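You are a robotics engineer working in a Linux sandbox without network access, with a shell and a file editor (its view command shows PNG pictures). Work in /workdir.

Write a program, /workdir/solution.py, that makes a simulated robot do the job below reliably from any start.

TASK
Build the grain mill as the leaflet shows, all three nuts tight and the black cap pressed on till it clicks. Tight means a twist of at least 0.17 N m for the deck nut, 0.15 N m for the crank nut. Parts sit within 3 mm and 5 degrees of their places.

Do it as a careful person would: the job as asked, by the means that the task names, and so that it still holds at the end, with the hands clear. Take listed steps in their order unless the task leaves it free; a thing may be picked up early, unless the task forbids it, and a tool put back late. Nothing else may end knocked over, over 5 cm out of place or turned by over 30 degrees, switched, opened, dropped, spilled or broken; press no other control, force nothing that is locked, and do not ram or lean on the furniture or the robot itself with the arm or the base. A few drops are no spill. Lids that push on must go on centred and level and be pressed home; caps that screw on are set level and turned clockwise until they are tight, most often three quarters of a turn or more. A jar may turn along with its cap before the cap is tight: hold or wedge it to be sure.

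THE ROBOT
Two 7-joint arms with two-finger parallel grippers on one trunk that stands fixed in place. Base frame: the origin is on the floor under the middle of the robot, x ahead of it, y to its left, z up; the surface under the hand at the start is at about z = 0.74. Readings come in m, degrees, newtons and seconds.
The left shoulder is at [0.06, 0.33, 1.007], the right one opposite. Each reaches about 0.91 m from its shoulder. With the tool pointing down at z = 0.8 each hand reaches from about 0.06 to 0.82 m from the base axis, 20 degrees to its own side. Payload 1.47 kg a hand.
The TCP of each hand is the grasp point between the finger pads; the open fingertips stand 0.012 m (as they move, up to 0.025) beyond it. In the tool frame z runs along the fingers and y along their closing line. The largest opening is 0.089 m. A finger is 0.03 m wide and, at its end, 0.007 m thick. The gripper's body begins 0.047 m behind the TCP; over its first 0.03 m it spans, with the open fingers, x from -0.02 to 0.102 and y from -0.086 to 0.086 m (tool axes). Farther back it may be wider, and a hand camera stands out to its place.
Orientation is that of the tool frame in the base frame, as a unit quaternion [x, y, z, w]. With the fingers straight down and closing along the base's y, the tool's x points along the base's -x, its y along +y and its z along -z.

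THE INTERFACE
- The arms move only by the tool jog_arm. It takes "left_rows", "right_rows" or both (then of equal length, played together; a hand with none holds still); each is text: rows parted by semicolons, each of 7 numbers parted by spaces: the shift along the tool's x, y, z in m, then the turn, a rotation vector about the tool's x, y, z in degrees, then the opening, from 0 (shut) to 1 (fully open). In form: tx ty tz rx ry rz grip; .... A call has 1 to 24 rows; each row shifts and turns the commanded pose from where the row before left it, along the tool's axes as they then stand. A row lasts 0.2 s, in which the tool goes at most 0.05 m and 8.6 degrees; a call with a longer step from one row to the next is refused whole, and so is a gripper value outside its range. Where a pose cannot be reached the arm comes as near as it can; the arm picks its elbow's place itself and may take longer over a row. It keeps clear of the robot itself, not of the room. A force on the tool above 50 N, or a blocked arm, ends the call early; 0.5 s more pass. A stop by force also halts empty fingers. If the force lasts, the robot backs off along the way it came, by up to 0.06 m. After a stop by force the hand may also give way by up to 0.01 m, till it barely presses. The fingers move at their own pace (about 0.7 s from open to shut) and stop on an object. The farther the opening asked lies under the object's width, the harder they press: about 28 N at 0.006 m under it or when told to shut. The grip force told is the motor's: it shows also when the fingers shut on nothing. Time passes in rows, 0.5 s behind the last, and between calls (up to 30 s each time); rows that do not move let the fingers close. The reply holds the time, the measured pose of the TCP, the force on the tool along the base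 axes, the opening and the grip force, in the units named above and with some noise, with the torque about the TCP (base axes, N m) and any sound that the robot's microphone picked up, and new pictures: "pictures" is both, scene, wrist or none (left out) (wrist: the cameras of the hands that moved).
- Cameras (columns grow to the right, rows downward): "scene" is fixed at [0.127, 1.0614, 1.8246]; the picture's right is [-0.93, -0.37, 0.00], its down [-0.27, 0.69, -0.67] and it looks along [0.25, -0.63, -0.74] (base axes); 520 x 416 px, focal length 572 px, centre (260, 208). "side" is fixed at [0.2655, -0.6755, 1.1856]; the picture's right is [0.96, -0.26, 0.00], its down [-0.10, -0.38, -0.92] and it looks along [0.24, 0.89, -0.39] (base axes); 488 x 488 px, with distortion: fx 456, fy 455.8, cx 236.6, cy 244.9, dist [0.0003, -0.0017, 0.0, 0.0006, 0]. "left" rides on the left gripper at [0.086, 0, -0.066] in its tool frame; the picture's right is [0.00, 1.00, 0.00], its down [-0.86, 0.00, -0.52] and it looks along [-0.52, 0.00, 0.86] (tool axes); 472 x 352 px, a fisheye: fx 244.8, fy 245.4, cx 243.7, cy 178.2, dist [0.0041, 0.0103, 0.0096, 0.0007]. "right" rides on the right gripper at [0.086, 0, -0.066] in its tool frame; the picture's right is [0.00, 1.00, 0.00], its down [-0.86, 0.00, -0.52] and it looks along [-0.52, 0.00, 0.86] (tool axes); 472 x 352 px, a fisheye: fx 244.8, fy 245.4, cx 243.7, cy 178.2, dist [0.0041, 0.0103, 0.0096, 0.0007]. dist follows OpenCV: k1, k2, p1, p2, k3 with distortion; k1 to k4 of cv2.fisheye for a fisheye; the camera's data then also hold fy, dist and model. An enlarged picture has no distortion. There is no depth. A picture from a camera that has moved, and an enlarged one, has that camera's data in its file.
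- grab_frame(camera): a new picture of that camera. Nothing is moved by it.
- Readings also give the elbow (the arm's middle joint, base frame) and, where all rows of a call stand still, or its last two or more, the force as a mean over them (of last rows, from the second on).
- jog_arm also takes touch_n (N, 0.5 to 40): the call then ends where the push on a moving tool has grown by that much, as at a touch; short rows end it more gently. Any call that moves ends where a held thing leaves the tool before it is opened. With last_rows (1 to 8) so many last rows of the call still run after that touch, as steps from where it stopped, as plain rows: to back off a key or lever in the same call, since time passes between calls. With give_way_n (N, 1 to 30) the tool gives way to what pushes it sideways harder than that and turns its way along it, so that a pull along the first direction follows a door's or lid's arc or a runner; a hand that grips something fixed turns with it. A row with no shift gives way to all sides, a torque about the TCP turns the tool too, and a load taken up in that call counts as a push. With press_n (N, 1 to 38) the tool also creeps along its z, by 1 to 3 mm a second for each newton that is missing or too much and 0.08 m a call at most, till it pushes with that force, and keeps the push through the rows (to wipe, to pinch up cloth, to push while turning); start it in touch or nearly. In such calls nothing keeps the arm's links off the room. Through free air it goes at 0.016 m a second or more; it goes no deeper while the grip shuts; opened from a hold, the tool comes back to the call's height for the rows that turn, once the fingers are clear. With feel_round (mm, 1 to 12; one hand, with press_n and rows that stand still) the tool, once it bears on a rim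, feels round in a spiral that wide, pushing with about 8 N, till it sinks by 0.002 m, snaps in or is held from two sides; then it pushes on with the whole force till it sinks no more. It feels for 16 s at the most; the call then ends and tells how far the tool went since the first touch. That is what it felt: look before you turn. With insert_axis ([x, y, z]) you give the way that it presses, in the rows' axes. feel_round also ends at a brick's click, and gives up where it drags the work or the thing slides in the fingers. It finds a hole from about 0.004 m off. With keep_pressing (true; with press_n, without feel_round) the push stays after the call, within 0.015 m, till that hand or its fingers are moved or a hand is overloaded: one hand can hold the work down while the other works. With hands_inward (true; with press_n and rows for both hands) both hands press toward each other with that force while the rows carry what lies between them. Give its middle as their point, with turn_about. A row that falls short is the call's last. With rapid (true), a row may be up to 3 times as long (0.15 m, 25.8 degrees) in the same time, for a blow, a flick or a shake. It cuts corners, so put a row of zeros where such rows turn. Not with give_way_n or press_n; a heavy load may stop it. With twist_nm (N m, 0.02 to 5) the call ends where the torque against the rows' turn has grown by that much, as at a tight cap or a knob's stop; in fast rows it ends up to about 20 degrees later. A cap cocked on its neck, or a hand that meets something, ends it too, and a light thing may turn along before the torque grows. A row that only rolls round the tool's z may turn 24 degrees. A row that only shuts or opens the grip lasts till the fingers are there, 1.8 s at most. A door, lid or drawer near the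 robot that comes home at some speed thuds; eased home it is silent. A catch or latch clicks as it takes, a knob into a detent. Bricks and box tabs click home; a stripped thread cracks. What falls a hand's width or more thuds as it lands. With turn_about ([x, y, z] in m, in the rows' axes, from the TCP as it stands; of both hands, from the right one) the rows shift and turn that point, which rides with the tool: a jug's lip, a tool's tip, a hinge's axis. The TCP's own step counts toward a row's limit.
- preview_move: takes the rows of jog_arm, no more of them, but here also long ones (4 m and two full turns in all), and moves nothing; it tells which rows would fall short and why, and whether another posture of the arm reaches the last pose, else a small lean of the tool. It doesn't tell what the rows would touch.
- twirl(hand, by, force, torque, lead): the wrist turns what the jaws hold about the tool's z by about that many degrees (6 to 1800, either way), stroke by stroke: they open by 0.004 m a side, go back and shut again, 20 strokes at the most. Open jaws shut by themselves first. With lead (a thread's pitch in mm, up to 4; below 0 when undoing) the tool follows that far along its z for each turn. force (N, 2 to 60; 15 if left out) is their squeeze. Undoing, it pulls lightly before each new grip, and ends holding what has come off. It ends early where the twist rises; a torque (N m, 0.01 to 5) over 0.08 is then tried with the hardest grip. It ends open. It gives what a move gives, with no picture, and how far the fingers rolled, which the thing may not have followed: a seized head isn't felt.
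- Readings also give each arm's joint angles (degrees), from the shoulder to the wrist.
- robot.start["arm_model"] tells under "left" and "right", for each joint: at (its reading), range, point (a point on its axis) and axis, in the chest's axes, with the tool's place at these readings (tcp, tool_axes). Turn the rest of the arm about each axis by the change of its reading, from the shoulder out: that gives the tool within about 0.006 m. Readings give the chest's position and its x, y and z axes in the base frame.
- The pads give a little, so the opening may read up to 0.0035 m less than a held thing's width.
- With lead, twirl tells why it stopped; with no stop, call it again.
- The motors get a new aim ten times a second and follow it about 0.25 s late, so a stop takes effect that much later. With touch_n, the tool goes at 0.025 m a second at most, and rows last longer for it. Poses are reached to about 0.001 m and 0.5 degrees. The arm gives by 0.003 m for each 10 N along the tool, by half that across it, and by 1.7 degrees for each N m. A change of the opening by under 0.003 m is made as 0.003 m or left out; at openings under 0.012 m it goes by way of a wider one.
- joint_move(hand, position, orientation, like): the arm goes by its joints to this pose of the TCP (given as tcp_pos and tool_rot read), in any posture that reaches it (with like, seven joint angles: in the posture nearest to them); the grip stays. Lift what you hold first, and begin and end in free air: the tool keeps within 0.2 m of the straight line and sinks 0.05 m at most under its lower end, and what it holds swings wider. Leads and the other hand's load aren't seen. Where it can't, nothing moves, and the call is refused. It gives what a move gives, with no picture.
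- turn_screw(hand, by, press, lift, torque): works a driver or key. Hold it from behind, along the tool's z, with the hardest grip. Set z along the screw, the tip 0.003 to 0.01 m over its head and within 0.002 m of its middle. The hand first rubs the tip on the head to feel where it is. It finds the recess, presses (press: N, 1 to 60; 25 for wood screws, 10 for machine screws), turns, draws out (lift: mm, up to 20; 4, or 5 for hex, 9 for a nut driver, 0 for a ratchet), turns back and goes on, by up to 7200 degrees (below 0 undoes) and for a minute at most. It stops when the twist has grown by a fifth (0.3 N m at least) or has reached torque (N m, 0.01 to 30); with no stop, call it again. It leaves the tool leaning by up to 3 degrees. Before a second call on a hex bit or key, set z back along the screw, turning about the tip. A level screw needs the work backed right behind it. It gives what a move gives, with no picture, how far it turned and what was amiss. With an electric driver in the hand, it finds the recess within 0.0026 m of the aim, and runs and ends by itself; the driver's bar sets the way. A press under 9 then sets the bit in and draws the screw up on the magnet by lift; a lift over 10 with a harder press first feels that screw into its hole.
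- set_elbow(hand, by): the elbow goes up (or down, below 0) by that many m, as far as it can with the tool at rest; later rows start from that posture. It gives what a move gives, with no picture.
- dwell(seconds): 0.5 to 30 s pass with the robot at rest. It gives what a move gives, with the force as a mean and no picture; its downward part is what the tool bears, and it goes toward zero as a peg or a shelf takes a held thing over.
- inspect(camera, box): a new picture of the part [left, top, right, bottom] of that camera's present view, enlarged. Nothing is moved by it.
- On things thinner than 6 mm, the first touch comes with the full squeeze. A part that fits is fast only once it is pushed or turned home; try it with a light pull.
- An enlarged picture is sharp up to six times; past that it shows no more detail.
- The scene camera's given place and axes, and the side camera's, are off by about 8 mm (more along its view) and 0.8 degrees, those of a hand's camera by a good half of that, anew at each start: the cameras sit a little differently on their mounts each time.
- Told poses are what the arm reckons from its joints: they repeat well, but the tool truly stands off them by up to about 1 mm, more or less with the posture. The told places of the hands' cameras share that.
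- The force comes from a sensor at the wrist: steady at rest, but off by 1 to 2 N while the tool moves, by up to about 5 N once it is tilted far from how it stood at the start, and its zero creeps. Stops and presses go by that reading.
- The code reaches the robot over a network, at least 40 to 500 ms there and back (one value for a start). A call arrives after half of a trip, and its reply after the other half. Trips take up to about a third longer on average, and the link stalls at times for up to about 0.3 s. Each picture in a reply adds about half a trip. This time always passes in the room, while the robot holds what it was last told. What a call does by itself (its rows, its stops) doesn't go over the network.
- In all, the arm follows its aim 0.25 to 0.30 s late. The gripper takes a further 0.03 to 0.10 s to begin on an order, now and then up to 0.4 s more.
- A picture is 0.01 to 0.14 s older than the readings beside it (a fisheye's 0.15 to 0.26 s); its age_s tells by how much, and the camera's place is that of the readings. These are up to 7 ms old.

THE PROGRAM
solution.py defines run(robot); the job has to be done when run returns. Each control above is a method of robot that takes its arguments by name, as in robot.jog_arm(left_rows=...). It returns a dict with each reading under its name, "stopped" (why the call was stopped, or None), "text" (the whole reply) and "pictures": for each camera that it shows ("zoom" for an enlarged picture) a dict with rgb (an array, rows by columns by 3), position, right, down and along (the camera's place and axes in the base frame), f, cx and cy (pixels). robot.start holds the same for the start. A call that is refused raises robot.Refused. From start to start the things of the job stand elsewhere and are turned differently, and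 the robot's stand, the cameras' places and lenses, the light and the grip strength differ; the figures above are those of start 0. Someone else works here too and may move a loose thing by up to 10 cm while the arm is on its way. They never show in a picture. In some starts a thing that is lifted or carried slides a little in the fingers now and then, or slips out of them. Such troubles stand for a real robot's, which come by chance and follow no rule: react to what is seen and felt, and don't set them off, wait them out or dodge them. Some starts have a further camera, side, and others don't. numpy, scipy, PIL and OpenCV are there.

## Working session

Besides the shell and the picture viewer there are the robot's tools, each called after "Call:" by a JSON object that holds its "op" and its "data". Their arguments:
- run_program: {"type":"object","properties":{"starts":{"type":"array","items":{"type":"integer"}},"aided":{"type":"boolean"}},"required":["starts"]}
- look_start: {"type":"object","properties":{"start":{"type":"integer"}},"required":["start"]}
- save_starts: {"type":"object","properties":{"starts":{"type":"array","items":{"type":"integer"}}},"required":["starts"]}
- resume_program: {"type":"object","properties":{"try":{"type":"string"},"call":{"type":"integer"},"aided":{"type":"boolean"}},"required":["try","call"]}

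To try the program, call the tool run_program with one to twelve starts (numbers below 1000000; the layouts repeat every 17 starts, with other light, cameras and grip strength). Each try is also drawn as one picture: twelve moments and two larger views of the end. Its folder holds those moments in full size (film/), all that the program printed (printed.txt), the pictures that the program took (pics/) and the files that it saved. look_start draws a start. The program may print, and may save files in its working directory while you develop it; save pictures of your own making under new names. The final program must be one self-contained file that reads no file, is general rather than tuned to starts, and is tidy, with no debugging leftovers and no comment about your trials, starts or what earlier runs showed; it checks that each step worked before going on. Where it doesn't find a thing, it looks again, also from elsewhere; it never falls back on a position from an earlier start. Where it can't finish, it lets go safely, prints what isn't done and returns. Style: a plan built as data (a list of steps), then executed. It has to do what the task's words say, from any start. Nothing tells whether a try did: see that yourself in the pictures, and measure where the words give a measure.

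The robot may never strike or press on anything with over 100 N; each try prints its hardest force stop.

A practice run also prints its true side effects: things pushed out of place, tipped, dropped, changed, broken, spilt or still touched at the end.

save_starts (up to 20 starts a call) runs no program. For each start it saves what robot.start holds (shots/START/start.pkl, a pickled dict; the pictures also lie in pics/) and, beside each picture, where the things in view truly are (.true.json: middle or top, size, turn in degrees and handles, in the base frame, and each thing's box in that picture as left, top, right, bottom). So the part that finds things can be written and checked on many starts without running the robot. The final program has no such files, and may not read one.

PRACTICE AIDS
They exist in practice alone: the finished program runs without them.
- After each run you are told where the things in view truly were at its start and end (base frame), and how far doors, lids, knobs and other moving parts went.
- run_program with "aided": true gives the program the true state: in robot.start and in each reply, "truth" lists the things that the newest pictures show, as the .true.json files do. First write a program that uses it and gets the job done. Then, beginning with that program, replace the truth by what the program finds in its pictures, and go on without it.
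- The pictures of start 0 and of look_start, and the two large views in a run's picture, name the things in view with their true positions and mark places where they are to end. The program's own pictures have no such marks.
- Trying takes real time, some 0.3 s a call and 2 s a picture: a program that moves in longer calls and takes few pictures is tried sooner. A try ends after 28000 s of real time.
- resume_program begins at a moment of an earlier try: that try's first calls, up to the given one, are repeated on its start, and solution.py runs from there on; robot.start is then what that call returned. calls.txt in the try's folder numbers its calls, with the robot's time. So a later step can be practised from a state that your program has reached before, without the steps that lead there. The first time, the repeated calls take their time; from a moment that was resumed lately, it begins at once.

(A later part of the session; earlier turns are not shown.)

```bash
cd /workdir && cat src/f_plan.py src/i_finish.py src/j_run.py
```

```text
# ----------------------------------------------------------------------------
# The plan
# ----------------------------------------------------------------------------

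ALL_ROUND = tuple(range(0, 360, 15))
ENDWISE = (0, 180)
CROSSWISE = (90, 270)
FOURFOLD = ENDWISE + CROSSWISE


@dataclass(frozen=True)
class Grip:
    """A way to hold a part, in its own frame."""
    width: float
    low: float                  # height of the pads' lowest corner
    bearings: tuple = ALL_ROUND
    at: tuple = (0, 0)
    broad: bool = False         # the pads lie on faces, and not along a line
    spare: float = 12.0         # opening beyond the width on the way in
    leans: tuple = (0, 10, 20, 30, 40, 50)
    cost: float = 0.0

    def tool(self, bearing, lean):
        """The tool's pose in the part's frame."""
        tip = finger_reach(self.width)
        touch = (0, 0, tip - 10) if self.broad else (-14 * math.sqrt(min(lean / 40, 1)), 0, tip)
        tool = tool_pose((0, 0, 0), bearing, lean)
        x, y, _ = apply(tool, touch)
        return moved(tool, (self.at[0] - x, self.at[1] - y, self.low - apply(tool, (-PAD_HALF_WIDTH, 0, tip))[2]))


@dataclass(frozen=True)
class Righting:
    """A way to hold a part that has fallen over, so that leaning the hand stands it up again."""
    tipped: float               # the angle of its axis as it lies
    width: float
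    height: float               # of the gripped spot, along its axis
    touch: tuple                # where that spot comes on the pads: along the tool's x, and back from the tips
    take_lean: float
    either_end: bool = True     # its two ends are alike
    bearings, leans, spare, cost, put_lean = (0,), (0,), 12.0, 0.0, 60.0

    def tool(self, bearing, lean):
        """The tool's pose in the part's frame."""
        along, back = self.touch
        return tool_pose(self.height * UP, bearing, self.tipped + self.take_lean + lean) \
            @ shift(x=-along, z=back - finger_reach(self.width))

    @property
    def left_tipped(self):
        """The angle of the part's axis when it is let go."""
        return self.tipped + self.take_lean - self.put_lean


RIGHTINGS = {
    'gap ring': [Righting(90, 21, 3.5, (-11, 5), 0)],
    'cone burr': [Righting(107, 30, 8, (-8, 5), -10, either_end=False)],
    'deck nut': [Righting(90, 22.4, 6, (-11, 5), 0)],
    'sleeve': [Righting(90, 17.9, 34, (8, 4), -30)],
    'crank nut': [Righting(90, 25.4, 5.5, (-11, 5), 0)],
    'crank grip': [Righting(90, 25, 18, (0, 4), -28)],
    'cap': [Righting(90, 16, 5.5, (-11, 5), 0, either_end=False), Righting(180, 16, 5, (4, 3), -20, either_end=False)],
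}

PANEL_GRIPS = [Grip(7.8, 50, ENDWISE, broad=True), Grip(85.6, 58, CROSSWISE, broad=True, cost=1.5)]

GRIPS = {
    'plain panel': PANEL_GRIPS,
    'notched panel': PANEL_GRIPS,
    'drawer': [Grip(7.7, 45, ENDWISE, (0, -37.15), broad=True), Grip(73, 52, CROSSWISE, (0, -37.15), cost=2)],
    'bridge': [Grip(22, 2, ENDWISE, broad=True), Grip(22, 12.5, cost=1)],
    'spindle': [Grip(7.8, 75, FOURFOLD, broad=True, spare=20)],
    'gap ring': [Grip(21, 1)],
    'cone burr': [Grip(25.6, 11.7, FOURFOLD, spare=18, leans=(0,))],
    'deck': [Grip(39, 1, ENDWISE, (0, 40.5 * s), spare=10) for s in (-1, 1)]
            + [Grip(39, 1, CROSSWISE, (40.5 * s, 0), spare=10) for s in (-1, 1)],
    'ring burr': [Grip(58, 19)],
    'deck nut': [Grip(22.4, 2.5)],
    'hopper': [Grip(27, 32, (340, 0, 20, 160, 180, 200))],
    'sleeve': [Grip(17.9, 34)],
    'crank': [Grip(11.7, 1.5, ENDWISE, (32, 0), broad=True), Grip(6.9, 20, at=(72.3, 0), broad=True, cost=1)],
    'crank nut': [Grip(25.4, 2.5)],
    'crank grip': [Grip(25, 8)],
    'cap': [Grip(16, 2)],
}


@dataclass(frozen=True)
class Step:
    """A part comes down onto its guide, to its place in the guide's frame."""
    name: str
    kind: str
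    guide: str
    place: tuple
    turns: tuple = ALL_ROUND    # the headings, against the guide's, that are as good as each other
    slide: float = 0.0          # how far above its place it may be let go, to slide home in its guide
    through: tuple = ()         # a part whose middle it has to pass as well, and from what height on down
    hook: float = 0.0           # the height at which its tabs meet the notches
    nudge: float = 0.0          # how far it is pushed along the guide's x, to take up its play
    push: float = 5.0           # N, at which lowering stops
    wiggle: float = 0.6         # how far it is turned to and fro if it does not go in
    short: float = 0.0          # how far above its place it comes to rest, to be screwed or pressed home
    twist: float = 0.0          # N m, for a nut
    finish: str = ''


STEPS = [
    Step('back panel', 'plain panel', 'base', (0, 48, 18.5), ENDWISE, slide=50),
    Step('left panel', 'notched panel', 'base', (-48, 0, 18.5), CROSSWISE, slide=50, nudge=-2),
    Step('right panel', 'notched panel', 'base', (48, 0, 18.5), CROSSWISE, slide=50, nudge=2),
    Step('drawer', 'drawer', 'base', (0, -14.2, 18), (0,), slide=30),
    Step('bridge', 'bridge', 'base', (0, 0, 53), ENDWISE, slide=15, hook=35.4, push=3),
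    Step('spindle', 'spindle', 'bridge', (0, 0, 3), FOURFOLD),
    Step('gap ring', 'gap ring', 'spindle', (0, 0, 21), slide=45),
    Step('cone burr', 'cone burr', 'spindle', (0, 0, 28), FOURFOLD, slide=35, wiggle=5),
    Step('deck', 'deck', 'base', (0, 0, 93), ENDWISE, slide=16),
    Step('ring burr', 'ring burr', 'deck', (0, 0, -6), slide=10),
    Step('front deck nut', 'deck nut', 'deck', (-48, -48, 12), short=6.4, twist=0.17, finish='tighten_deck_nut'),
    Step('back deck nut', 'deck nut', 'deck', (48, 48, 12), short=6.4, twist=0.17, finish='tighten_deck_nut'),
    Step('hopper', 'hopper', 'ring burr', (0, 0, 20), ENDWISE),
    Step('sleeve', 'sleeve', 'spindle', (0, 0, 49), slide=20, through=('hopper', 51)),
    Step('crank', 'crank', 'spindle', (0, 0, 99), FOURFOLD, wiggle=5),
    Step('crank nut', 'crank nut', 'spindle', (0, 0, 111), short=6.4, twist=0.15, finish='tighten_crank_nut'),
    Step('crank grip', 'crank grip', 'crank', (72.3, 0, 12)),
    Step('cap', 'cap', 'crank', (72.3, 0, 42), short=2, finish='press_cap'),
]


# ----------------------------------------------------------------------------
# Tightening the nuts and pressing the cap home
# ----------------------------------------------------------------------------

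CRANK_LENGTH = 72.3
FORK, FORK_RUN = 12.0, 100.0    # the opening round the crank's pin, and the straight way in to it


class Wrench:
    """A hand round an upright nut. It turns about the nut through the widest range of bearings that is free."""

    def __init__(self, arm, nut, lean, others):
        self.arm, self.lean, self.grip, self.centre = arm, lean, GRIPS[nut.kind][0], nut.pose[:3, 3]
        self.press = 0.0        # how far the hand bears down on the nut while it turns it
        self.wide, self.fast = self.grip.width + 10, 8 if lean else 23

        def free(bearing):
            tool = self.tool(bearing)
            return np.isfinite(arm.strain(tool)) and all(clearance(body, others, 3) > 1 for body in hand_bodies(tool, self.wide))

        runs = itertools.groupby(arm.azimuth(nut.pose) + np.arange(-140, 141, 10), free)
        self.bearings = max((list(run) for is_free, run in runs if is_free), key=len, default=[0])
        self.last, self.first = self.bearings[0], self.bearings[-1]
        self.middle, self.span = (self.first + self.last) / 2, self.first - self.last

    def tool(self, bearing):
        return moved(self.grip.tool(bearing, self.lean), self.centre)

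    @property
    def bearing(self):
        return self.middle + wrap(bearing_of(self.arm.aim) - self.middle)

    def turn(self, to, most, opening, **options):
        """Sets the jaws, then turns to this bearing by so many degrees a row at the most."""
        bearings = np.linspace(self.bearing, to, 1 + math.ceil(abs(to - self.bearing) / most))
        poses = [raised(self.tool(bearing), 0 if opening else -self.press) for bearing in bearings]
        poses = [self.arm.aim] + poses[:1] * (self.press > 0) + poses
        return self.arm.follow(poses, [opening] * len(poses), **options)

    def stroke(self, length, most, twist):
        """Takes a new grip and turns clockwise. Returns whether the twist was reached."""
        self.turn(self.first, self.fast, self.wide)
        reason = self.turn(max(self.first - length, self.last), most, 0, twist_nm=twist)
        if abs(self.arm.width - self.grip.width) > 4:
            raise Trouble('the nut is not between the fingers')
        return reason is not None and 'torque' in reason

    def run_down(self, turns):
        """Spins the nut down its thread till it is snug."""
        for _ in range(math.ceil(360 * (turns + 4) / self.span)):
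            if self.stroke(360, self.fast, 0.1) and self.stroke(83, 4, 0.08):
                return
        raise Trouble('the nut does not get snug')

    def tighten(self, twist):
        """Turns till the wrist feels well over this twist, or at least a little over it where the fingers slip first."""
        for spare in (0.07, 0.07, 0.07, 0.03, 0.02):
            if self.stroke(104, 5, twist + spare) and self.stroke(41, 2, twist + spare):
                return
        raise Trouble('the nut does not get tight')


class Builder(Fitter):

    @property
    def helper(self):
        """The arm that holds the crank while the other tightens its nut."""
        return self.other(self.nearer_arm(self.mill['base'].middle))

    def turns(self, step):
        """The crank goes on pointing to the helper's side."""
        if step.kind != 'crank':
            return step.turns
        return [min(step.turns, key=lambda turn: abs(wrap(heading(self.seat(step, turn)) - 110 * self.helper.outward)))]

    def set_wrench(self, step, arms):
        """Puts the hand that suits best round the step's nut."""
        nut, seat = self.mill[step.name], self.seat(step, 0)
        others = self.obstacles(but=nut)
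        wrench = max((Wrench(arm, Thing(nut.kind, seat), lean, others) for arm in arms for lean in (0, 10, 20, 30)),
                     key=lambda w: min(w.span, 130) / (1 + w.lean / 10) - norm(w.arm.pose[:3, 3] - w.centre) / 50)
        if wrench.span < 40:
            raise Trouble(f'no hand can turn the {step.name}')
        arm = wrench.arm
        self.get_ready(arm, wrench.tool(wrench.middle))
        self.view_mill(arm, raised(wrench.tool(wrench.middle), 40), step.name, *{'crank'} & set(self.mill))
        wrench.centre = np.array([*nut.pose[:2, 3], self.seat(step, 0)[2, 3]])
        self.travel(arm, raised(wrench.tool(wrench.middle), 25), wrench.wide + 10)
        arm.settle(raised(wrench.tool(wrench.middle), 25))
        if arm.move(raised(arm.aim, -25), step=6, touch_n=5):
            raise Trouble(f'the fingers met something on their way to the {step.name}')
        return wrench

    def fork_crank(self, wrench):
        """Puts the helper's fingers loosely round the crank's pin, so that the spindle cannot turn along."""
        helper, crank = self.helper, self.mill['crank']
        hub = frame(crank.pose[:3, 3], (0, 0, heading(crank.pose)))
        others = self.obstacles() + [body for b in wrench.bearings[::2] for body in hand_bodies(wrench.tool(b), wrench.wide)]
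        options = []
        for skew, lean in itertools.product(range(-45, 46, 15), (60, 75, 90)):
            tool = hub @ tool_pose((CRANK_LENGTH, 0, 33), 180 + skew, lean) @ shift(z=12 - finger_reach(FORK))
            aslant = wrap(bearing_of(tool) + 70 * helper.outward)
            strain = max(helper.strain(tool), helper.strain(tool @ shift(z=-FORK_RUN)))
            options.append((strain + (abs(aslant) / 2 + abs(skew) + 90 - lean) / 60, tool))
        for cost, tool in sorted(options, key=lambda option: option[0]):
            if np.isfinite(cost) and all(clearance(body, others) > 3 for back in np.linspace(0, FORK_RUN, 5)
                                         for body in hand_bodies(tool @ shift(z=-back), 36)):
                self.travel(helper, tool @ shift(z=-FORK_RUN), 36)
                if helper.move(tool, step=15, touch_n=6):
                    raise Trouble('the helping hand met something on its way to the crank')
                return helper.jaws(FORK)
        raise Trouble('no hand can hold the crank')

    def tighten_deck_nut(self, step):
        wrench = self.set_wrench(step, self.arms)
        wrench.run_down(step.short)
        wrench.tighten(step.twist)
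        self.let_off(wrench)

    def tighten_crank_nut(self, step):
        """Bearing down on the nut keeps the spindle still, and so square in the crank's hole."""
        wrench = self.set_wrench(step, [self.other(self.helper)])
        self.fork_crank(wrench)
        wrench.press = 2.5
        wrench.run_down(step.short)
        wrench.tighten(step.twist)
        self.let_off(wrench)
        self.helper.jaws(36)
        self.helper.move(self.helper.aim @ shift(z=-FORK_RUN), step=15)
        self.park(self.helper)

    def let_off(self, wrench):
        wrench.arm.jaws(wrench.wide)
        self.back_off(wrench.arm)

    def press_cap(self, step):
        """Presses on the cap with the shut fingertips, harder each time, till it clicks."""
        cap = self.mill[step.name]
        top = apply(cap.pose, (0, 0, cap.shape.high[2]))

        def tool(arm, lean):
            return tool_pose(top, arm.azimuth(cap.pose), lean) @ shift(x=12 * (lean > 0), z=-finger_reach(0))

        arm, lean = min(itertools.product(self.arms, (0, 10, 20, 30)), key=lambda way: way[1] / 10
                        + way[0].strain(raised(tool(*way), 10)) + norm(way[0].pose[:3, 3] - top) / 1000)
        self.get_ready(arm, tool(arm, lean))
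        self.view_mill(arm, raised(tool(arm, lean), 35), step.name)
        top = apply(cap.pose, (0, 0, cap.shape.high[2]))
        self.travel(arm, raised(tool(arm, lean), 20))
        arm.jaws(0)
        arm.settle(raised(tool(arm, lean), 6))
        for force in (12, 18, 25, 32):
            arm.move(raised(arm.aim, -30), step=1.5, touch_n=force)
            arm.move(raised(tool(arm, lean), 6), step=4)
            if any(hand.clicked for hand in self.arms):
                return arm.move(raised(arm.aim, 30))
        raise Trouble('the cap does not click')

    def point_crank(self, step):
        """Turns the spindle by its nut till the crank points as on the leaflet."""
        crank = self.mill['crank']
        wrench = self.set_wrench(step, self.arms)
        for _ in range(8):
            off = wrap(heading(crank.pose) - heading(self.mill['base'].pose))
            if abs(off) < 2:
                break
            turn = np.clip(off, -wrench.span, wrench.span)
            wrench.turn(wrench.middle + turn / 2, wrench.fast, wrench.wide)
            wrench.turn(wrench.middle - turn / 2, 5, 0)
            wrench.arm.jaws(wrench.wide)
            hub = frame(crank.pose[:3, 3])
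            for name in ('crank', 'crank grip', 'cap'):
                self.mill[name].pose = hub @ spin(z=-turn) @ inverse(hub) @ self.mill[name].pose
            wrench.turn(wrench.middle, wrench.fast, wrench.wide)
            self.measure_part(wrench.arm, 'crank')
        self.let_off(wrench)


# ----------------------------------------------------------------------------
# The whole job
# ----------------------------------------------------------------------------

TRIES = 7


@dataclass(frozen=True)
class Task:
    name: str
    action: Callable
    steps: tuple = ()


PLAN = [
    Task('find the parts', Builder.survey),
    Task('move the parts that the mill would shut in', Builder.bring_forward),
    *(Task(f'fit the {step.name}', Builder.fit, (step,)) for step in STEPS),
    Task('point the crank as on the leaflet', Builder.point_crank, tuple(step for step in STEPS if step.name == 'crank nut')),
]
WITHDRAW = Task('take the hands clear', Builder.withdraw)


def carry_out(builder, task):
    """Does the task, starting afresh with empty hands after each trouble. Returns whether it is done."""
    for _ in range(TRIES):
        try:
            builder.clear_hands()
            task.action(builder, *task.steps)
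            return True
        except Trouble as trouble:
            print(f'{task.name}: {trouble}')
    return False


def run(robot):
    builder = Builder(robot)
    undone = list(itertools.dropwhile(lambda task: carry_out(builder, task), PLAN))
    if not carry_out(builder, WITHDRAW):
        undone.append(WITHDRAW)
    print('Not done: ' + '; '.join(task.name for task in undone) if undone else 'The mill is built.')
```

```bash
cd /workdir && cat src/d_find.py src/e_arm.py dev.py build.py
```

```text
# ----------------------------------------------------------------------------
# Finding things on the table
# ----------------------------------------------------------------------------

TABLE = 740.0

# Brightness, redness and blueness as log ratios to the table's: means, then spreads.
PAINTS = {
    'table': ((-0.1, 0.0, 0.0), (0.3, 0.02, 0.022)),
    'light wood': ((-0.45, 0.31, -0.19), (0.35, 0.04, 0.04)),
    'dark wood': ((-1.05, 0.35, -0.09), (0.35, 0.06, 0.07)),
    'green': ((-0.75, -0.13, 0.04), (0.25, 0.045, 0.04)),
    'steel': ((-0.1, 0.1, 0.14), (0.4, 0.035, 0.04)),
    'iron': ((-0.7, 0.05, 0.13), (0.3, 0.04, 0.06)),
    'black': ((-1.3, 0.06, 0.14), (0.3, 0.06, 0.07)),
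    'brass': ((-0.35, 0.26, -0.58), (0.5, 0.1, 0.14)),
    'copper': ((-1.1, 0.8, -0.47), (0.4, 0.16, 0.16)),
    'red': ((-0.9, 0.8, 0.05), (0.3, 0.2, 0.06)),
}

# Each thing's paint, and the least turn about its axis that leaves its look the same (0: round).
LOOKS = {
    'base': ('green', 360), 'drawer': ('dark wood', 360),
    'full rack': ('light wood', 180), 'rack with two': ('light wood', 180), 'rack with one': ('light wood', 360),
    'bridge': ('steel', 180), 'stand': ('dark wood', 0), 'gap ring': ('red', 0), 'cone burr': ('iron', 90),
    'deck': ('light wood', 180), 'ring burr': ('iron', 0), 'deck nut': ('brass', 0), 'hopper': ('copper', 180),
    'sleeve': ('brass', 0), 'crank': ('green', 360), 'crank nut': ('steel', 0), 'crank grip': ('dark wood', 0),
    'cap': ('black', 0),
}

STOCK = {kind: 2 if kind == 'deck nut' else 1 for kind in LOOKS if kind not in ('base', 'rack with two', 'rack with one')}
HOLDERS = {'plain panel': 'rack', 'notched panel': 'rack', 'spindle': 'stand'}
MADE_OF = {name: [('rack', (0, 0, 0))] + [('notched panel' if y else 'plain panel', (0, y, 6)) for y in slots]
           for name, slots in RACK_LOADS.items()}
MADE_OF['stand'] = [('stand', (0, 0, 0)), ('spindle', (0, 0, 5))]

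STANDING = belief([8, 8, 0.5, 0.1, 0.1, 5])
PROPPED = belief([8, 8, 8, 6, 6, 5])


def paint_masks(view):
    """For each paint, which pixels may show it."""
    logs = np.log(cv2.GaussianBlur(view.rgb.astype(np.float32), (0, 0), 0.9) + 8)
    tints = np.stack([logs[..., 1], logs[..., 0] - logs[..., 1], logs[..., 2] - logs[..., 1]], -1)
    some = tints[::4, ::4].reshape(-1, 3)
    green = some[(some[:, 1] < -0.03) & (some[:, 2] < 0.05) & (some[:, 0] > np.percentile(some[:, 0], 30))]
    tints -= np.median(green if len(green) else some, 0)
    off = {name: norm((tints - np.float32(mean)) / np.float32(spread)) for name, (mean, spread) in PAINTS.items()}
    return {name: (far < 3.2) & (far <= off['table']) for name, far in off.items()}


def blobs(mask, least, most):
    """The pixels of each patch of the mask whose area lies between these."""
    mask = cv2.morphologyEx(mask.astype(np.uint8), cv2.MORPH_OPEN, np.ones((2, 2), np.uint8))
    count, labels, stats, _ = cv2.connectedComponentsWithStats(cv2.morphologyEx(mask, cv2.MORPH_CLOSE, np.ones((3, 3))))
    return [np.argwhere(labels == i)[:, ::-1] for i in range(1, count) if least <= stats[i, cv2.CC_STAT_AREA] <= most]


def square_headings(view, blob):
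    """The two headings, short of a quarter turn, along or across which most of a patch's edges run."""
    near = np.zeros(view.size[::-1], np.uint8)
    near[blob[:, 1], blob[:, 0]] = 1
    rows, columns = np.nonzero(cv2.dilate(near, np.ones((5, 5))))
    gx, gy = (slope[rows, columns] for slope in view.slopes)
    xx, xy, yy = np.sum(gx * gx, 1), np.sum(gx * gy, 1), np.sum(gy * gy, 1)
    across = 0.5 * np.arctan2(2 * xy, xx - yy)
    pixels = np.stack([columns, rows], 1)
    run = view.on_level(pixels + np.stack([-np.sin(across), np.cos(across)], 1), TABLE) - view.on_level(pixels, TABLE)
    votes = np.bincount(np.round(np.degrees(np.arctan2(run[:, 1], run[:, 0]))).astype(int) % 90, np.sqrt(xx + yy), 90)
    votes = sum(np.roll(votes, step) * (3 - abs(step)) for step in range(-2, 3))
    first = int(np.argmax(votes))
    return first, int(np.argmax(votes * (np.abs(wrap(np.arange(90) - first, 90)) > 8)))


def match(shape, pose, view, bodies=()):
    """How well the shape's edges lie on the picture's (0 to 1)."""
    return best_shift(shape, pose, view, np.zeros((1, 3)), 1, bodies)[1]


def patch_of(view, pixels):
    """The convex patch round these pixels, as a mask."""
    hull = cv2.convexHull(np.round(pixels).astype(np.int32))
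    return cv2.fillConvexPoly(np.zeros(view.size[::-1], np.uint8), hull, 1)


def bare_share(patch, masks):
    """How much of a band round the patch is bare table."""
    band = cv2.dilate(patch, np.ones((11, 11))) > cv2.dilate(patch, np.ones((5, 5)))
    return masks['table'][band].mean() if band.any() else 0.0


@dataclass
class Sighting:
    kind: str
    pose: np.ndarray
    score: float


def resting(shape, tipped):
    """The pose in which the shape, tipped by this angle, rests on the level z = 0 with its middle over the origin."""
    pose = spin(y=tipped) @ frame(-shape.middle)
    return raised(pose, -apply(pose, shape.crease_points)[:, 2].min())


def sightings(kind, view, masks, tipped=0.0):
    """Each place where the view seems to show this kind of thing on the table, tipped by this angle."""
    shape, (paint, period) = SHAPES[kind], LOOKS[kind]
    rest = resting(shape, tipped)
    scale = view.scale(view.on_level(view.centre, TABLE))
    extent = (shape.high - shape.low) / scale
    footprint = extent[0] * extent[1]
    slack = 1 + int(shape.radius / scale > 30) + int(shape.radius / scale > 70)
    found = []
    for blob in blobs(masks[paint], 0.15 * footprint, 2.5 * footprint + extent[0] * extent[2]):
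        x, y, _ = view.on_level(blob.mean(0), TABLE + apply(rest, shape.middle)[2])
        if not view.shows(blob.mean(0), 0.4 * shape.radius / scale) or bare_share(patch_of(view, blob), masks) < 0.15:
            continue
        turns = [first + quarter for first in square_headings(view, blob) for quarter in range(0, period, 90)] or [0]
        shifts = grid(5 + 0.4 * shape.radius, slack * scale)
        tries = [best_shift(shape, frame((x, y, TABLE), (0, 0, turn)) @ rest, view, shifts, slack)
                 for turn in (range(0, 360, 12) if tipped % 180 else turns)]
        for pose, score in sorted(tries, key=lambda entry: -entry[1])[:4]:
            if score > 0.35:
                pose = fit_edges(shape, pose, view, PROPPED if kind == 'deck' else STANDING,
                                 widths=(slack + 1,) * 2 * slack + (1.5, 1, 1)).pose
                outline = view.project(apply(pose, shape.sparse))
                patch = patch_of(view, outline)
                painted = masks[paint][patch > 0].mean() if patch.any() else 0.0
                score = match(shape, pose, view) * math.sqrt(painted * view.shows(outline).mean()) * bare_share(patch, masks)
                found.append(Sighting(kind, pose, score))
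    return found


def overlap(one, other):
    """Whether two things, given as (shape, pose), cannot both be there."""
    def depth(body, intruder):
        points = apply(inverse(body[1]) @ intruder[1], intruder[0].sparse)
        return -min(solid.distance(points).min() for solid in body[0].solids)

    gap = norm((apply(one[1], one[0].middle) - apply(other[1], other[0].middle))[:2])
    return gap < 10 or max(depth(one, other), depth(other, one)) > 2.5


def leaflets(view, masks):
    """A slab, as (shape, pose), for each leaflet in view. They lean back from a foot that faces the robot."""
    scale = view.scale(view.on_level(view.centre, TABLE))
    slabs = []
    for blob in blobs(masks['steel'], 4000 / scale ** 2, np.inf):
        x, y, _ = view.on_level(blob, TABLE).T
        foot = np.percentile(x, 0.5)
        sides = np.percentile(y[x < foot + 25], (0.5, 99.5)) + (-10, 10)
        slabs.append((Shape([Box((0, 60), sides, (0, 290))], pitch=12), frame((foot, 0, TABLE), (0, 25, 0))))
    return slabs


# ----------------------------------------------------------------------------
# One arm: reach, moves and pictures
# ----------------------------------------------------------------------------

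UPPER_ARM, FOREARM, WRIST_OFFSET, WRIST_TO_TCP = 297.7, 351.2, 76.0, 247.0
ROWS_A_CALL = 24


class Trouble(Exception):
    """A step did not go as it should."""


class Dropped(Trouble):
    """The held part has left the fingers."""


def tool_pose(position, bearing, lean=0.0):
    """Fingers down, the camera toward the bearing, and the fingertips swung that way by the lean."""
    return frame(position, (0, 0, bearing)) @ spin(y=-lean) @ spin(x=180)


def bearing_of(tool):
    return math.degrees(math.atan2(tool[0, 1], -tool[1, 1]))


class Arm:
    def __init__(self, robot, side):
        self.robot, self.side = robot, side
        self.outward = 1 if side == 'left' else -1
        start = robot.start
        self.shoulder = 1000 * (np.array(start['chest position']) + start['arm_model'][side]['point'][0])
        self.lens = start['pictures'][side]
        self.frame_size = np.array(self.lens['rgb'].shape[1::-1])
        self.clicked = False
        self.held = self.dropped = self.in_hand = self.held_width = None
        self.note(start)
        self.aim, self.opening = self.pose, FULL_OPENING
        self.mount = self.told_mount = inverse(self.pose) @ told_pose(self.lens)
        self.parking = tool_pose((560, 600 * self.outward, 1050), 30 * self.outward)

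    def call(self, control, **arguments):
        try:
            return getattr(self.robot, control)(**arguments)
        except self.robot.Refused as refusal:
            raise Trouble(f'the robot refused: {refusal}') from None

    def note(self, reply):
        """Takes over this arm's readings."""
        self.reply = reply
        self.pose = frame(1000 * np.array(reply[f'{self.side}_tcp_pos']))
        self.pose[:3, :3] = Rotation.from_quat(reply[f'{self.side}_tool_rot']).as_matrix()
        self.force = np.array(reply[f'{self.side}_contact_force'])
        self.torque = np.array(reply[f'{self.side}_ft_torque'])
        self.width = 1000 * reply[f'{self.side}_gripper_width']
        self.joints = reply[f'{self.side}_joint angles']
        self.at_rest = False
        self.clicked |= any(word in str(reply.get('heard')) for word in ('snap', 'click'))
        if self.held and ('left the tool' in str(reply.get('stopped')) or self.width < self.held_width - 4):
            self.aim, self.dropped, self.held = self.pose, self.held, None
            raise Dropped(f'the {self.dropped.kind} slipped out of the fingers')

    @property
    def widest(self):
        """The opening that leaves the camera the best view without letting go of anything."""
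        return self.opening if self.held else FULL_OPENING

    # Reach

    def azimuth(self, pose):
        x, y, _ = pose[:3, 3] - self.shoulder
        return math.degrees(math.atan2(y, x))

    def posture(self, tools):
        """Wrist distance and joint angles with the elbow up, for a stack of tool poses."""
        along = tools[..., :3, 2]
        foot = tools[..., :3, 3] - WRIST_TO_TCP * along - self.shoulder
        offset = unit(foot * [1, 1, 0])
        for _ in range(6):
            wrist = foot - WRIST_OFFSET * offset
            span = norm(wrist)
            level = unit(wrist * [1, 1, 0])
            rise = np.arcsin(wrist[..., 2] / span)
            bend_low = np.arccos(np.clip((span ** 2 + FOREARM ** 2 - UPPER_ARM ** 2) / (2 * span * FOREARM), -1, 1))
            bend_high = np.arccos(np.clip((span ** 2 - FOREARM ** 2 + UPPER_ARM ** 2) / (2 * span * UPPER_ARM), -1, 1))
            pitch = (rise - bend_low - math.radians(12.75))[..., None]
            forearm, above = level * np.cos(pitch) + UP * np.sin(pitch), UP * np.cos(pitch) - level * np.sin(pitch)
            offset = unit(forearm - along * np.sum(forearm * along, -1, keepdims=True))
        mirror = -self.outward
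        joints = np.degrees([
            mirror * np.arctan2(level[..., 1], level[..., 0]),
            math.radians(79.84) - rise - bend_high,
            0 * span,
            math.radians(22.9) + bend_low + bend_high,
            mirror * np.arctan2(np.sum(along * np.cross(UP, level), -1), -np.sum(along * above, -1)),
            np.arccos(np.clip(np.sum(forearm * along, -1), -1, 1)),
            mirror * np.arctan2(-np.sum(offset * tools[..., :3, 1], -1), np.sum(offset * tools[..., :3, 0], -1))])
        return span, joints

    def strain(self, tools):
        """0 for poses that suit the arm, more near its limits, and infinite beyond them."""
        span, joints = self.posture(np.asarray(tools))
        slack = np.array([(644 - span) / 45, (span - 200) / 100, (165 - np.abs(joints[6])) / 30,
                          (joints[5] - 12) / 25, (115 - np.abs(joints[4])) / 60])
        return np.where(slack.min(0) < 0, np.inf, np.sum(np.maximum(1 - slack, 0) ** 2, 0))

    # Moves

    def line(self, start, end, step=45.0, turn=8.0):
        """Poses along a straight move; the wrist rolls the way that keeps it within its range."""
        first, last = (self.azimuth(p) + wrap(bearing_of(p) - self.azimuth(p)) for p in (start, end))
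        unturned = spin(z=-first) @ start
        rest = rotation_vector(inverse(unturned) @ spin(z=-last) @ end)
        way = end[:3, 3] - start[:3, 3]
        count = max(1, math.ceil(norm(way) / step), math.ceil((abs(last - first) + norm(rest)) / turn))
        poses = []
        for part in np.arange(1, count + 1) / count:
            pose = spin(z=first + part * (last - first)) @ unturned @ frame(turn=part * rest)
            pose[:3, 3] = start[:3, 3] + part * way
            poses.append(pose)
        return poses

    def rows(self, poses, openings):
        steps = [inverse(a) @ b for a, b in zip([self.aim] + poses, poses)]
        return '; '.join(' '.join(f'{v:.6f}' for v in (*s[:3, 3] / 1000, *rotation_vector(s), o / FULL_OPENING))
                         for s, o in zip(steps, openings))

    def follow(self, poses, openings=None, **options):
        """Jogs through the poses. Returns why it stopped early, or None."""
        openings = openings or [self.opening] * len(poses)
        for first in range(0, len(poses), ROWS_A_CALL):
            part = slice(first, first + ROWS_A_CALL)
            reply = self.call('jog_arm', **{f'{self.side}_rows': self.rows(poses[part], openings[part])}, **options)
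            self.note(reply)
            self.aim, self.opening = poses[part][-1], openings[part][-1]
            reason = reply['stopped'] or next((key for key in reply if 'out of reach' in key), None)
            if reason:
                self.aim = self.pose
                return reason
        return None

    def route(self, *targets, step=45.0):
        return [pose for start, end in zip((self.aim,) + targets, targets) for pose in self.line(start, end, step)]

    def move(self, *targets, step=45.0, **options):
        return self.follow(self.route(*targets, step=step), **options)

    def settle(self, target):
        """Aims anew, in free air, till the readings agree with the target."""
        for _ in range(2):
            miss = change_between(self.pose, target)
            if norm(miss[:2]) < 0.45 and abs(miss[2]) < 0.9 and norm(miss[3:]) < 0.4:
                break
            self.aim = self.pose
            self.move(target, target, step=15)

    def within_reach(self, pose):
        """The pose, drawn toward the shoulder if the arm cannot stretch that far."""
        inward = unit((self.shoulder - pose[:3, 3]) * [1, 1, 0])
        while self.posture(pose)[0] > 642:
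            pose = moved(pose, 2 * inward)
        return pose

    def stretched(self, pose):
        """The pose, pushed away from the shoulder till the upper arm leans forward."""
        outward = unit((pose[:3, 3] - self.shoulder) * [1, 1, 0])
        while self.posture(pose)[1][1] < 15:
            pose = moved(pose, 5 * outward)
        return pose

    def jaws(self, opening):
        self.follow([self.aim], [float(np.clip(opening, 0, FULL_OPENING))])

    def rest(self):
        """Waits till the readings stand still."""
        while not self.at_rest:
            before = self.pose
            self.note(self.call('dwell', seconds=0.5))
            self.at_rest = norm(before[:3, 3] - self.pose[:3, 3]) < 1.0

    def unwind(self, target):
        """Goes to the pose by its joints, into the plain elbow-up posture."""
        self.note(self.call('joint_move', hand=self.side, position=list(target[:3, 3] / 1000),
                            orientation=list(Rotation.from_matrix(target[:3, :3]).as_quat()),
                            like=[float(j) for j in self.posture(target)[1]]))
        self.aim = target

    # Pictures

    def fisheye_pixels(self, tool, points):
        rays = apply(inverse(tool @ self.mount), points)
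        off = np.hypot(rays[:, 0], rays[:, 1])
        angle = np.arctan2(off, rays[:, 2])
        bent = angle * (1 + sum(k * angle ** (2 * i + 2) for i, k in enumerate(self.lens['dist'])))
        return rays[:, :2] * (bent / np.maximum(off, 1e-9))[:, None] * [self.lens['f'], self.lens['fy']] \
            + [self.lens['cx'], self.lens['cy']]

    def would_see(self, tool, points):
        """Which points the camera would see past the fingers and what they hold."""
        pixels = self.fisheye_pixels(tool, points)
        bodies = [(finger_shape(round(self.opening)), tool)] + ([(self.held.shape, tool @ self.in_hand)] if self.held else [])
        return np.all((pixels > 10) & (pixels < self.frame_size - 10), 1) & ~hidden(points, (tool @ self.mount)[:3, 3], bodies)

    def picture(self, points, most=300):
        """An enlarged picture that takes in these points. The arm has to be at rest, since pictures come late."""
        self.rest()
        pixels, size = self.fisheye_pixels(self.pose, points), self.frame_size
        low, high = np.clip(pixels.min(0), 0, size), np.clip(pixels.max(0), 0, size)
        side = int(np.clip((high - low).max() + 12, 78, most))
        corner = np.clip((low + high - side) / 2, 0, size - side).astype(int)
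        zoom = self.call('inspect', camera=self.side, box=[int(v) for v in (*corner, *(corner + side))])['pictures']['zoom']
        tool = told_pose(zoom) @ inverse(self.told_mount)       # the camera's axes are told more finely than the tool's
        tool[:3, 3] = self.pose[:3, 3]
        return View(zoom, tool, self.mount, self.width)

    def pose_to_see(self, point, bearing, lean, distance, above=5.0):
        """The tool pose that has the point at this distance, so many degrees off the lens axis, away from the fingers."""
        tool = tool_pose((0, 0, 0), bearing, lean)
        ray = distance * np.array([0, -math.sin(math.radians(above)), math.cos(math.radians(above))])
        return moved(tool, np.asarray(point) - apply(tool @ self.mount, ray))


# development aids (not in the final program)
import builtins, pickle, time, os, base64, zlib, traceback
LOG = open('log.txt', 'w')
def fmt(x):
    if isinstance(x, np.ndarray) and x.shape == (4, 4): return '<%.1f %.1f %.1f|%s>' % (*x[:3, 3], ' '.join('%.1f' % v for v in (heading(x), tilt(x))))
    if isinstance(x, np.ndarray): return '[' + ' '.join('%.1f' % v for v in x.ravel()) + ']'
    return '%.2f' % x if isinstance(x, float) else str(x)
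def log(*a): builtins.print(*map(fmt, a), file=LOG, flush=True)
class Counted:
    def __init__(self, robot, n=0): self._r, self.n, self.start, self.Refused = robot, n, robot.start, robot.Refused
    def __getattr__(self, name):
        def call(**k):
            r = getattr(self._r, name)(**k); self.n += 1; self.last = r
            odd = [l[:200] for l in r['text'].split('\n') if l.strip() and not l.startswith(('left_', 'right_', 'clock', 'chest', 'truth', 'left joints', 'right joints')) and 'joints allow a turn' not in l and 'as much as was asked' not in l and name != 'inspect']
            if odd: log('   #%d' % self.n, name, *odd)
            return r
        return call
def wrapm(cls, name, before=None, after=None):
    f = getattr(cls, name, None)
    if f is None: return
    def g(self, *a, **k):
        c = before(self, *a, **k) if before else None
        r = f(self, *a, **k)
        if after: after(self, r, c, *a, **k)
        return r
    setattr(cls, name, g)
LASTFIT, LOOKED, PICS = [None], [], [0]
_find_near = find_near
def find_near(shape, poses, view, prior, bodies, *a):
    f = _find_near(shape, poses, view, prior, bodies, *a); LASTFIT[0] = (shape, f, view, bodies, poses[0]); return f
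def overlay(tag):
    shape, f, view, bodies, _ = LASTFIT[0]
    im = np.clip(255 * (view.rgb[:, :, ::-1] / 255.) ** 0.7, 0, 255).astype(np.uint8).copy()
    pts, _, _ = visible_edges(shape, f.pose, view, bodies, 500)
    for p in view.project(apply(f.pose, pts)): cv2.circle(im, tuple(np.round(p * 4).astype(int)), 3, (0, 255, 255), -1, cv2.LINE_AA, 2)
    im = im[::-1, ::-1].copy(); cv2.putText(im, tag, (3, 14), 0, .5, (0, 0, 255), 1)
    cv2.imwrite('o%s.jpg' % tag.replace(' ', '_'), im)
KIND = {id(s): k for k, s in SHAPES.items()}
def _look(self, r, c, arm, thing, *a, **k):
    _, f, view, bodies, pose = LASTFIT[0]; overlay('%04d %s' % (arm.robot.n, thing.kind))
    LOOKED.append(dict(n=arm.robot.n, kind=thing.kind, held=thing is arm.held, pose=pose, fit=f.pose, bodies=[(KIND[id(s)], p) for s, p in bodies]))
    pickle.dump(LOOKED, open('looks.pkl', 'wb'))
    log('  #%d look' % arm.robot.n, arm.side[0], thing.kind + ('*' if thing is arm.held else ''), 'sup %.2f len %d' % (f.support, f.length), 'd', change_between(pose, f.pose))
wrapm(Fitter, 'look', after=_look)
VIEWS = {}
def _picture(self, view, c, *a, **k):
    VIEWS[self.robot.n] = dict(tool=view.tool, mount=self.mount, opening=view.opening, f=view.focal, cx=view.centre[0] + .5, cy=view.centre[1] + .5, k=len(VIEWS))
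    pickle.dump(VIEWS, open('views.pkl', 'wb'))
wrapm(Arm, 'picture', after=_picture)
def _overview(self, view, c, arm, *a, **k):
    if self.loose: cv2.imwrite('o%04d_overview.jpg' % arm.robot.n, view.rgb[::-1, ::-1, ::-1])
wrapm(Bench, 'overview', after=_overview)
wrapm(Fitter, 'write_off', lambda s, arm: log('DROP', arm.dropped.kind, '#%d' % arm.robot.n, 'at', arm.pose @ arm.in_hand, 'origin', arm.dropped.origin, 'w', arm.width))
wrapm(Fitter, 'set_down', lambda s, arm, seat: log('SETDOWN', arm.held.kind, seat))
wrapm(Fitter, 'check', after=lambda s, r, c, step, short: log('  CHECKED', step.name, (inverse(s.seat(step, 0)) @ s.mill[step.name].pose)))
wrapm(Fitter, 'hook_in', after=lambda s, r, c, arm, seat, *a: log('  #%d HOOKED' % arm.robot.n, s.offset_from(arm, seat), 'F', arm.force, r))
def yaws(s, tag):
    try: log('  YAWS', tag, *['%s %.1f' % (t['name'], t['yaw']) for t in s.arms[0].robot.grab_frame(camera='scene').get('truth', []) if t['name'] in ('square spindle', 'mill crank', 'copper hopper', 'cone burr')])
    except Exception as e: log('  YAWS', repr(e))
wrapm(Builder, 'fork_crank', after=lambda s, *a: yaws(s, 'forked'))
wrapm(Builder, 'tighten_crank_nut', after=lambda s, *a: yaws(s, 'tight'))
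_print = builtins.print
def print(*a): _print(*a); log('TROUBLE', *a)
wrapm(Fitter, 'choose', lambda *a: time.process_time(), lambda s, r, c, thing, seats, *a: None)
wrapm(Fitter, 'grasp', lambda s, thing, r, rise: log('  choose', r.arm.side, 'w', r.grip.width, 'lean %.0f' % (180 - tilt(r.hold)), 'bearing %.0f' % bearing_of(thing.pose @ r.hold), 'slide', r.slide, 'at', thing.pose))
wrapm(Bench, 'search', lambda s, kind: log('SEARCH', kind))
wrapm(Fitter, 'relay', lambda s, step, thing: log('RELAY', thing.kind))
wrapm(Fitter, 'lower', after=lambda s, r, c, arm, seat, h, *a, **k: log('  #%d lower' % arm.robot.n, 'to', float(h), 'at', s.offset_from(arm, seat), 'F', arm.force, bool(r)))
wrapm(Arm, 'jaws', after=lambda s, r, c, o: log('  #%d jaws %.1f -> %.1f' % (s.robot.n, o, s.width), 'F', s.force, 'joints', np.array(s.joints).round().astype(int).tolist(), s.posture(s.pose)[1].round().astype(int).tolist()))
wrapm(Arm, 'rest', lambda s: s.pose, lambda s, r, c: norm(c[:3, 3] - s.pose[:3, 3]) > 0.3 and log('  #%d crept' % s.robot.n, s.pose[:3, 3] - c[:3, 3]))
wrapm(Arm, 'settle', lambda s, t: (s.robot.n, s.pose), lambda s, r, c, t: log('  #%d settle' % s.robot.n, 'n', s.robot.n - c[0], 'was', change_between(t, c[1]), 'is', change_between(t, s.pose)))
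wrapm(Arm, 'follow', after=lambda s, r, c, poses, *a, **k: 'twist_nm' in k and log('  #%d stroke' % s.robot.n, len(poses), 'b %.0f' % bearing_of(s.pose), 'F', s.force, 'T', s.torque * 100, 'w', s.width, 'j7', s.joints[6]))
def dump(bench, k):
    d = dict(n=bench.arms[0].robot.n, k=k, loose=[(t.kind, t.pose) for t in bench.loose], mill={n: (t.kind, t.pose) for n, t in bench.mill.items()},
             walls=[(s.low, s.high, p) for s, p in bench.walls],
             arms=[{a: ({**b, 'rgb': None} if a == 'lens' else b) for a, b in vars(arm).items() if a not in ('robot', 'reply')} for arm in bench.arms])
    pickle.dump(d, open('state_%d.pkl' % k, 'wb'))
def restore(robot, blob):
    d = pickle.loads(zlib.decompress(base64.b64decode(blob))); robot.n = d['n']
    b = Builder.__new__(Builder); b.arms = []
    for v in d['arms']:
        a = Arm.__new__(Arm); vars(a).update(v); a.robot = robot; a.at_rest = False; a.clicked = False; a.held_width = a.dropped = None; b.arms.append(a)
    b.loose = [Thing(*t) for t in d['loose']]; b.mill = {n: Thing(*t) for n, t in d['mill'].items()}; b.missing = []; b.landmark = 'deck' if 'deck' in b.mill else 'base'
    b.walls = [(Shape([Box(*zip(lo, hi))], pitch=12), p) for lo, hi, p in d['walls']]
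    return b, d['k']
def run(robot):
    robot = Counted(robot)
    if STATE: bench, first = restore(robot, STATE); first += 2
    else: bench, first = Builder(robot), 0
    try:
        for k, task in list(enumerate(PLAN))[first:LAST + 2]:
            if k > 1: dump(bench, k - 2)
            log('STEP', k - 2, task.name.replace('fit the ', '')[:15], '#%d' % robot.n, 'cpu %.0f' % time.process_time())
            if 'before' in globals(): before(bench, task)
            assert carry_out(bench, task), 'gave up'
            if k == 0: log('survey', len(bench.loose))
        dump(bench, LAST); log('END', '#%d' % robot.n)
        if 'extra' in globals(): extra(bench, robot)
    except Exception as e:
        log(traceback.format_exc()[-900:]); print('FAILED', repr(e)[:150])
    if LAST > 18: log('DONE', carry_out(bench, WITHDRAW), '#%d' % robot.n)
"""build.py LAST [RUN K] [extra.py]: development build"""
import sys, glob, base64, zlib, pickle
a = sys.argv[1:]; extra = [x for x in a if x.endswith('.py')]; a = [x for x in a if x not in extra]
src = ''.join(open(f).read() for f in sorted(glob.glob('src/[a-y]_*.py')) if 'v0' not in f)
state = None
if len(a) > 1:
    raw = open(f'runs/{a[1]}/state_{a[2]}.pkl', 'rb').read(); state = base64.b64encode(zlib.compress(raw)).decode(); print('resume at call', pickle.loads(raw)['n'])
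if 'class Builder' not in src: src += '\nBuilder = Fitter\n'
open('solution.py', 'w').write(src + open('dev.py').read() + f'STATE = {state!r}\nLAST = {a[0]}\n' + ''.join(open(x).read() for x in extra))
```

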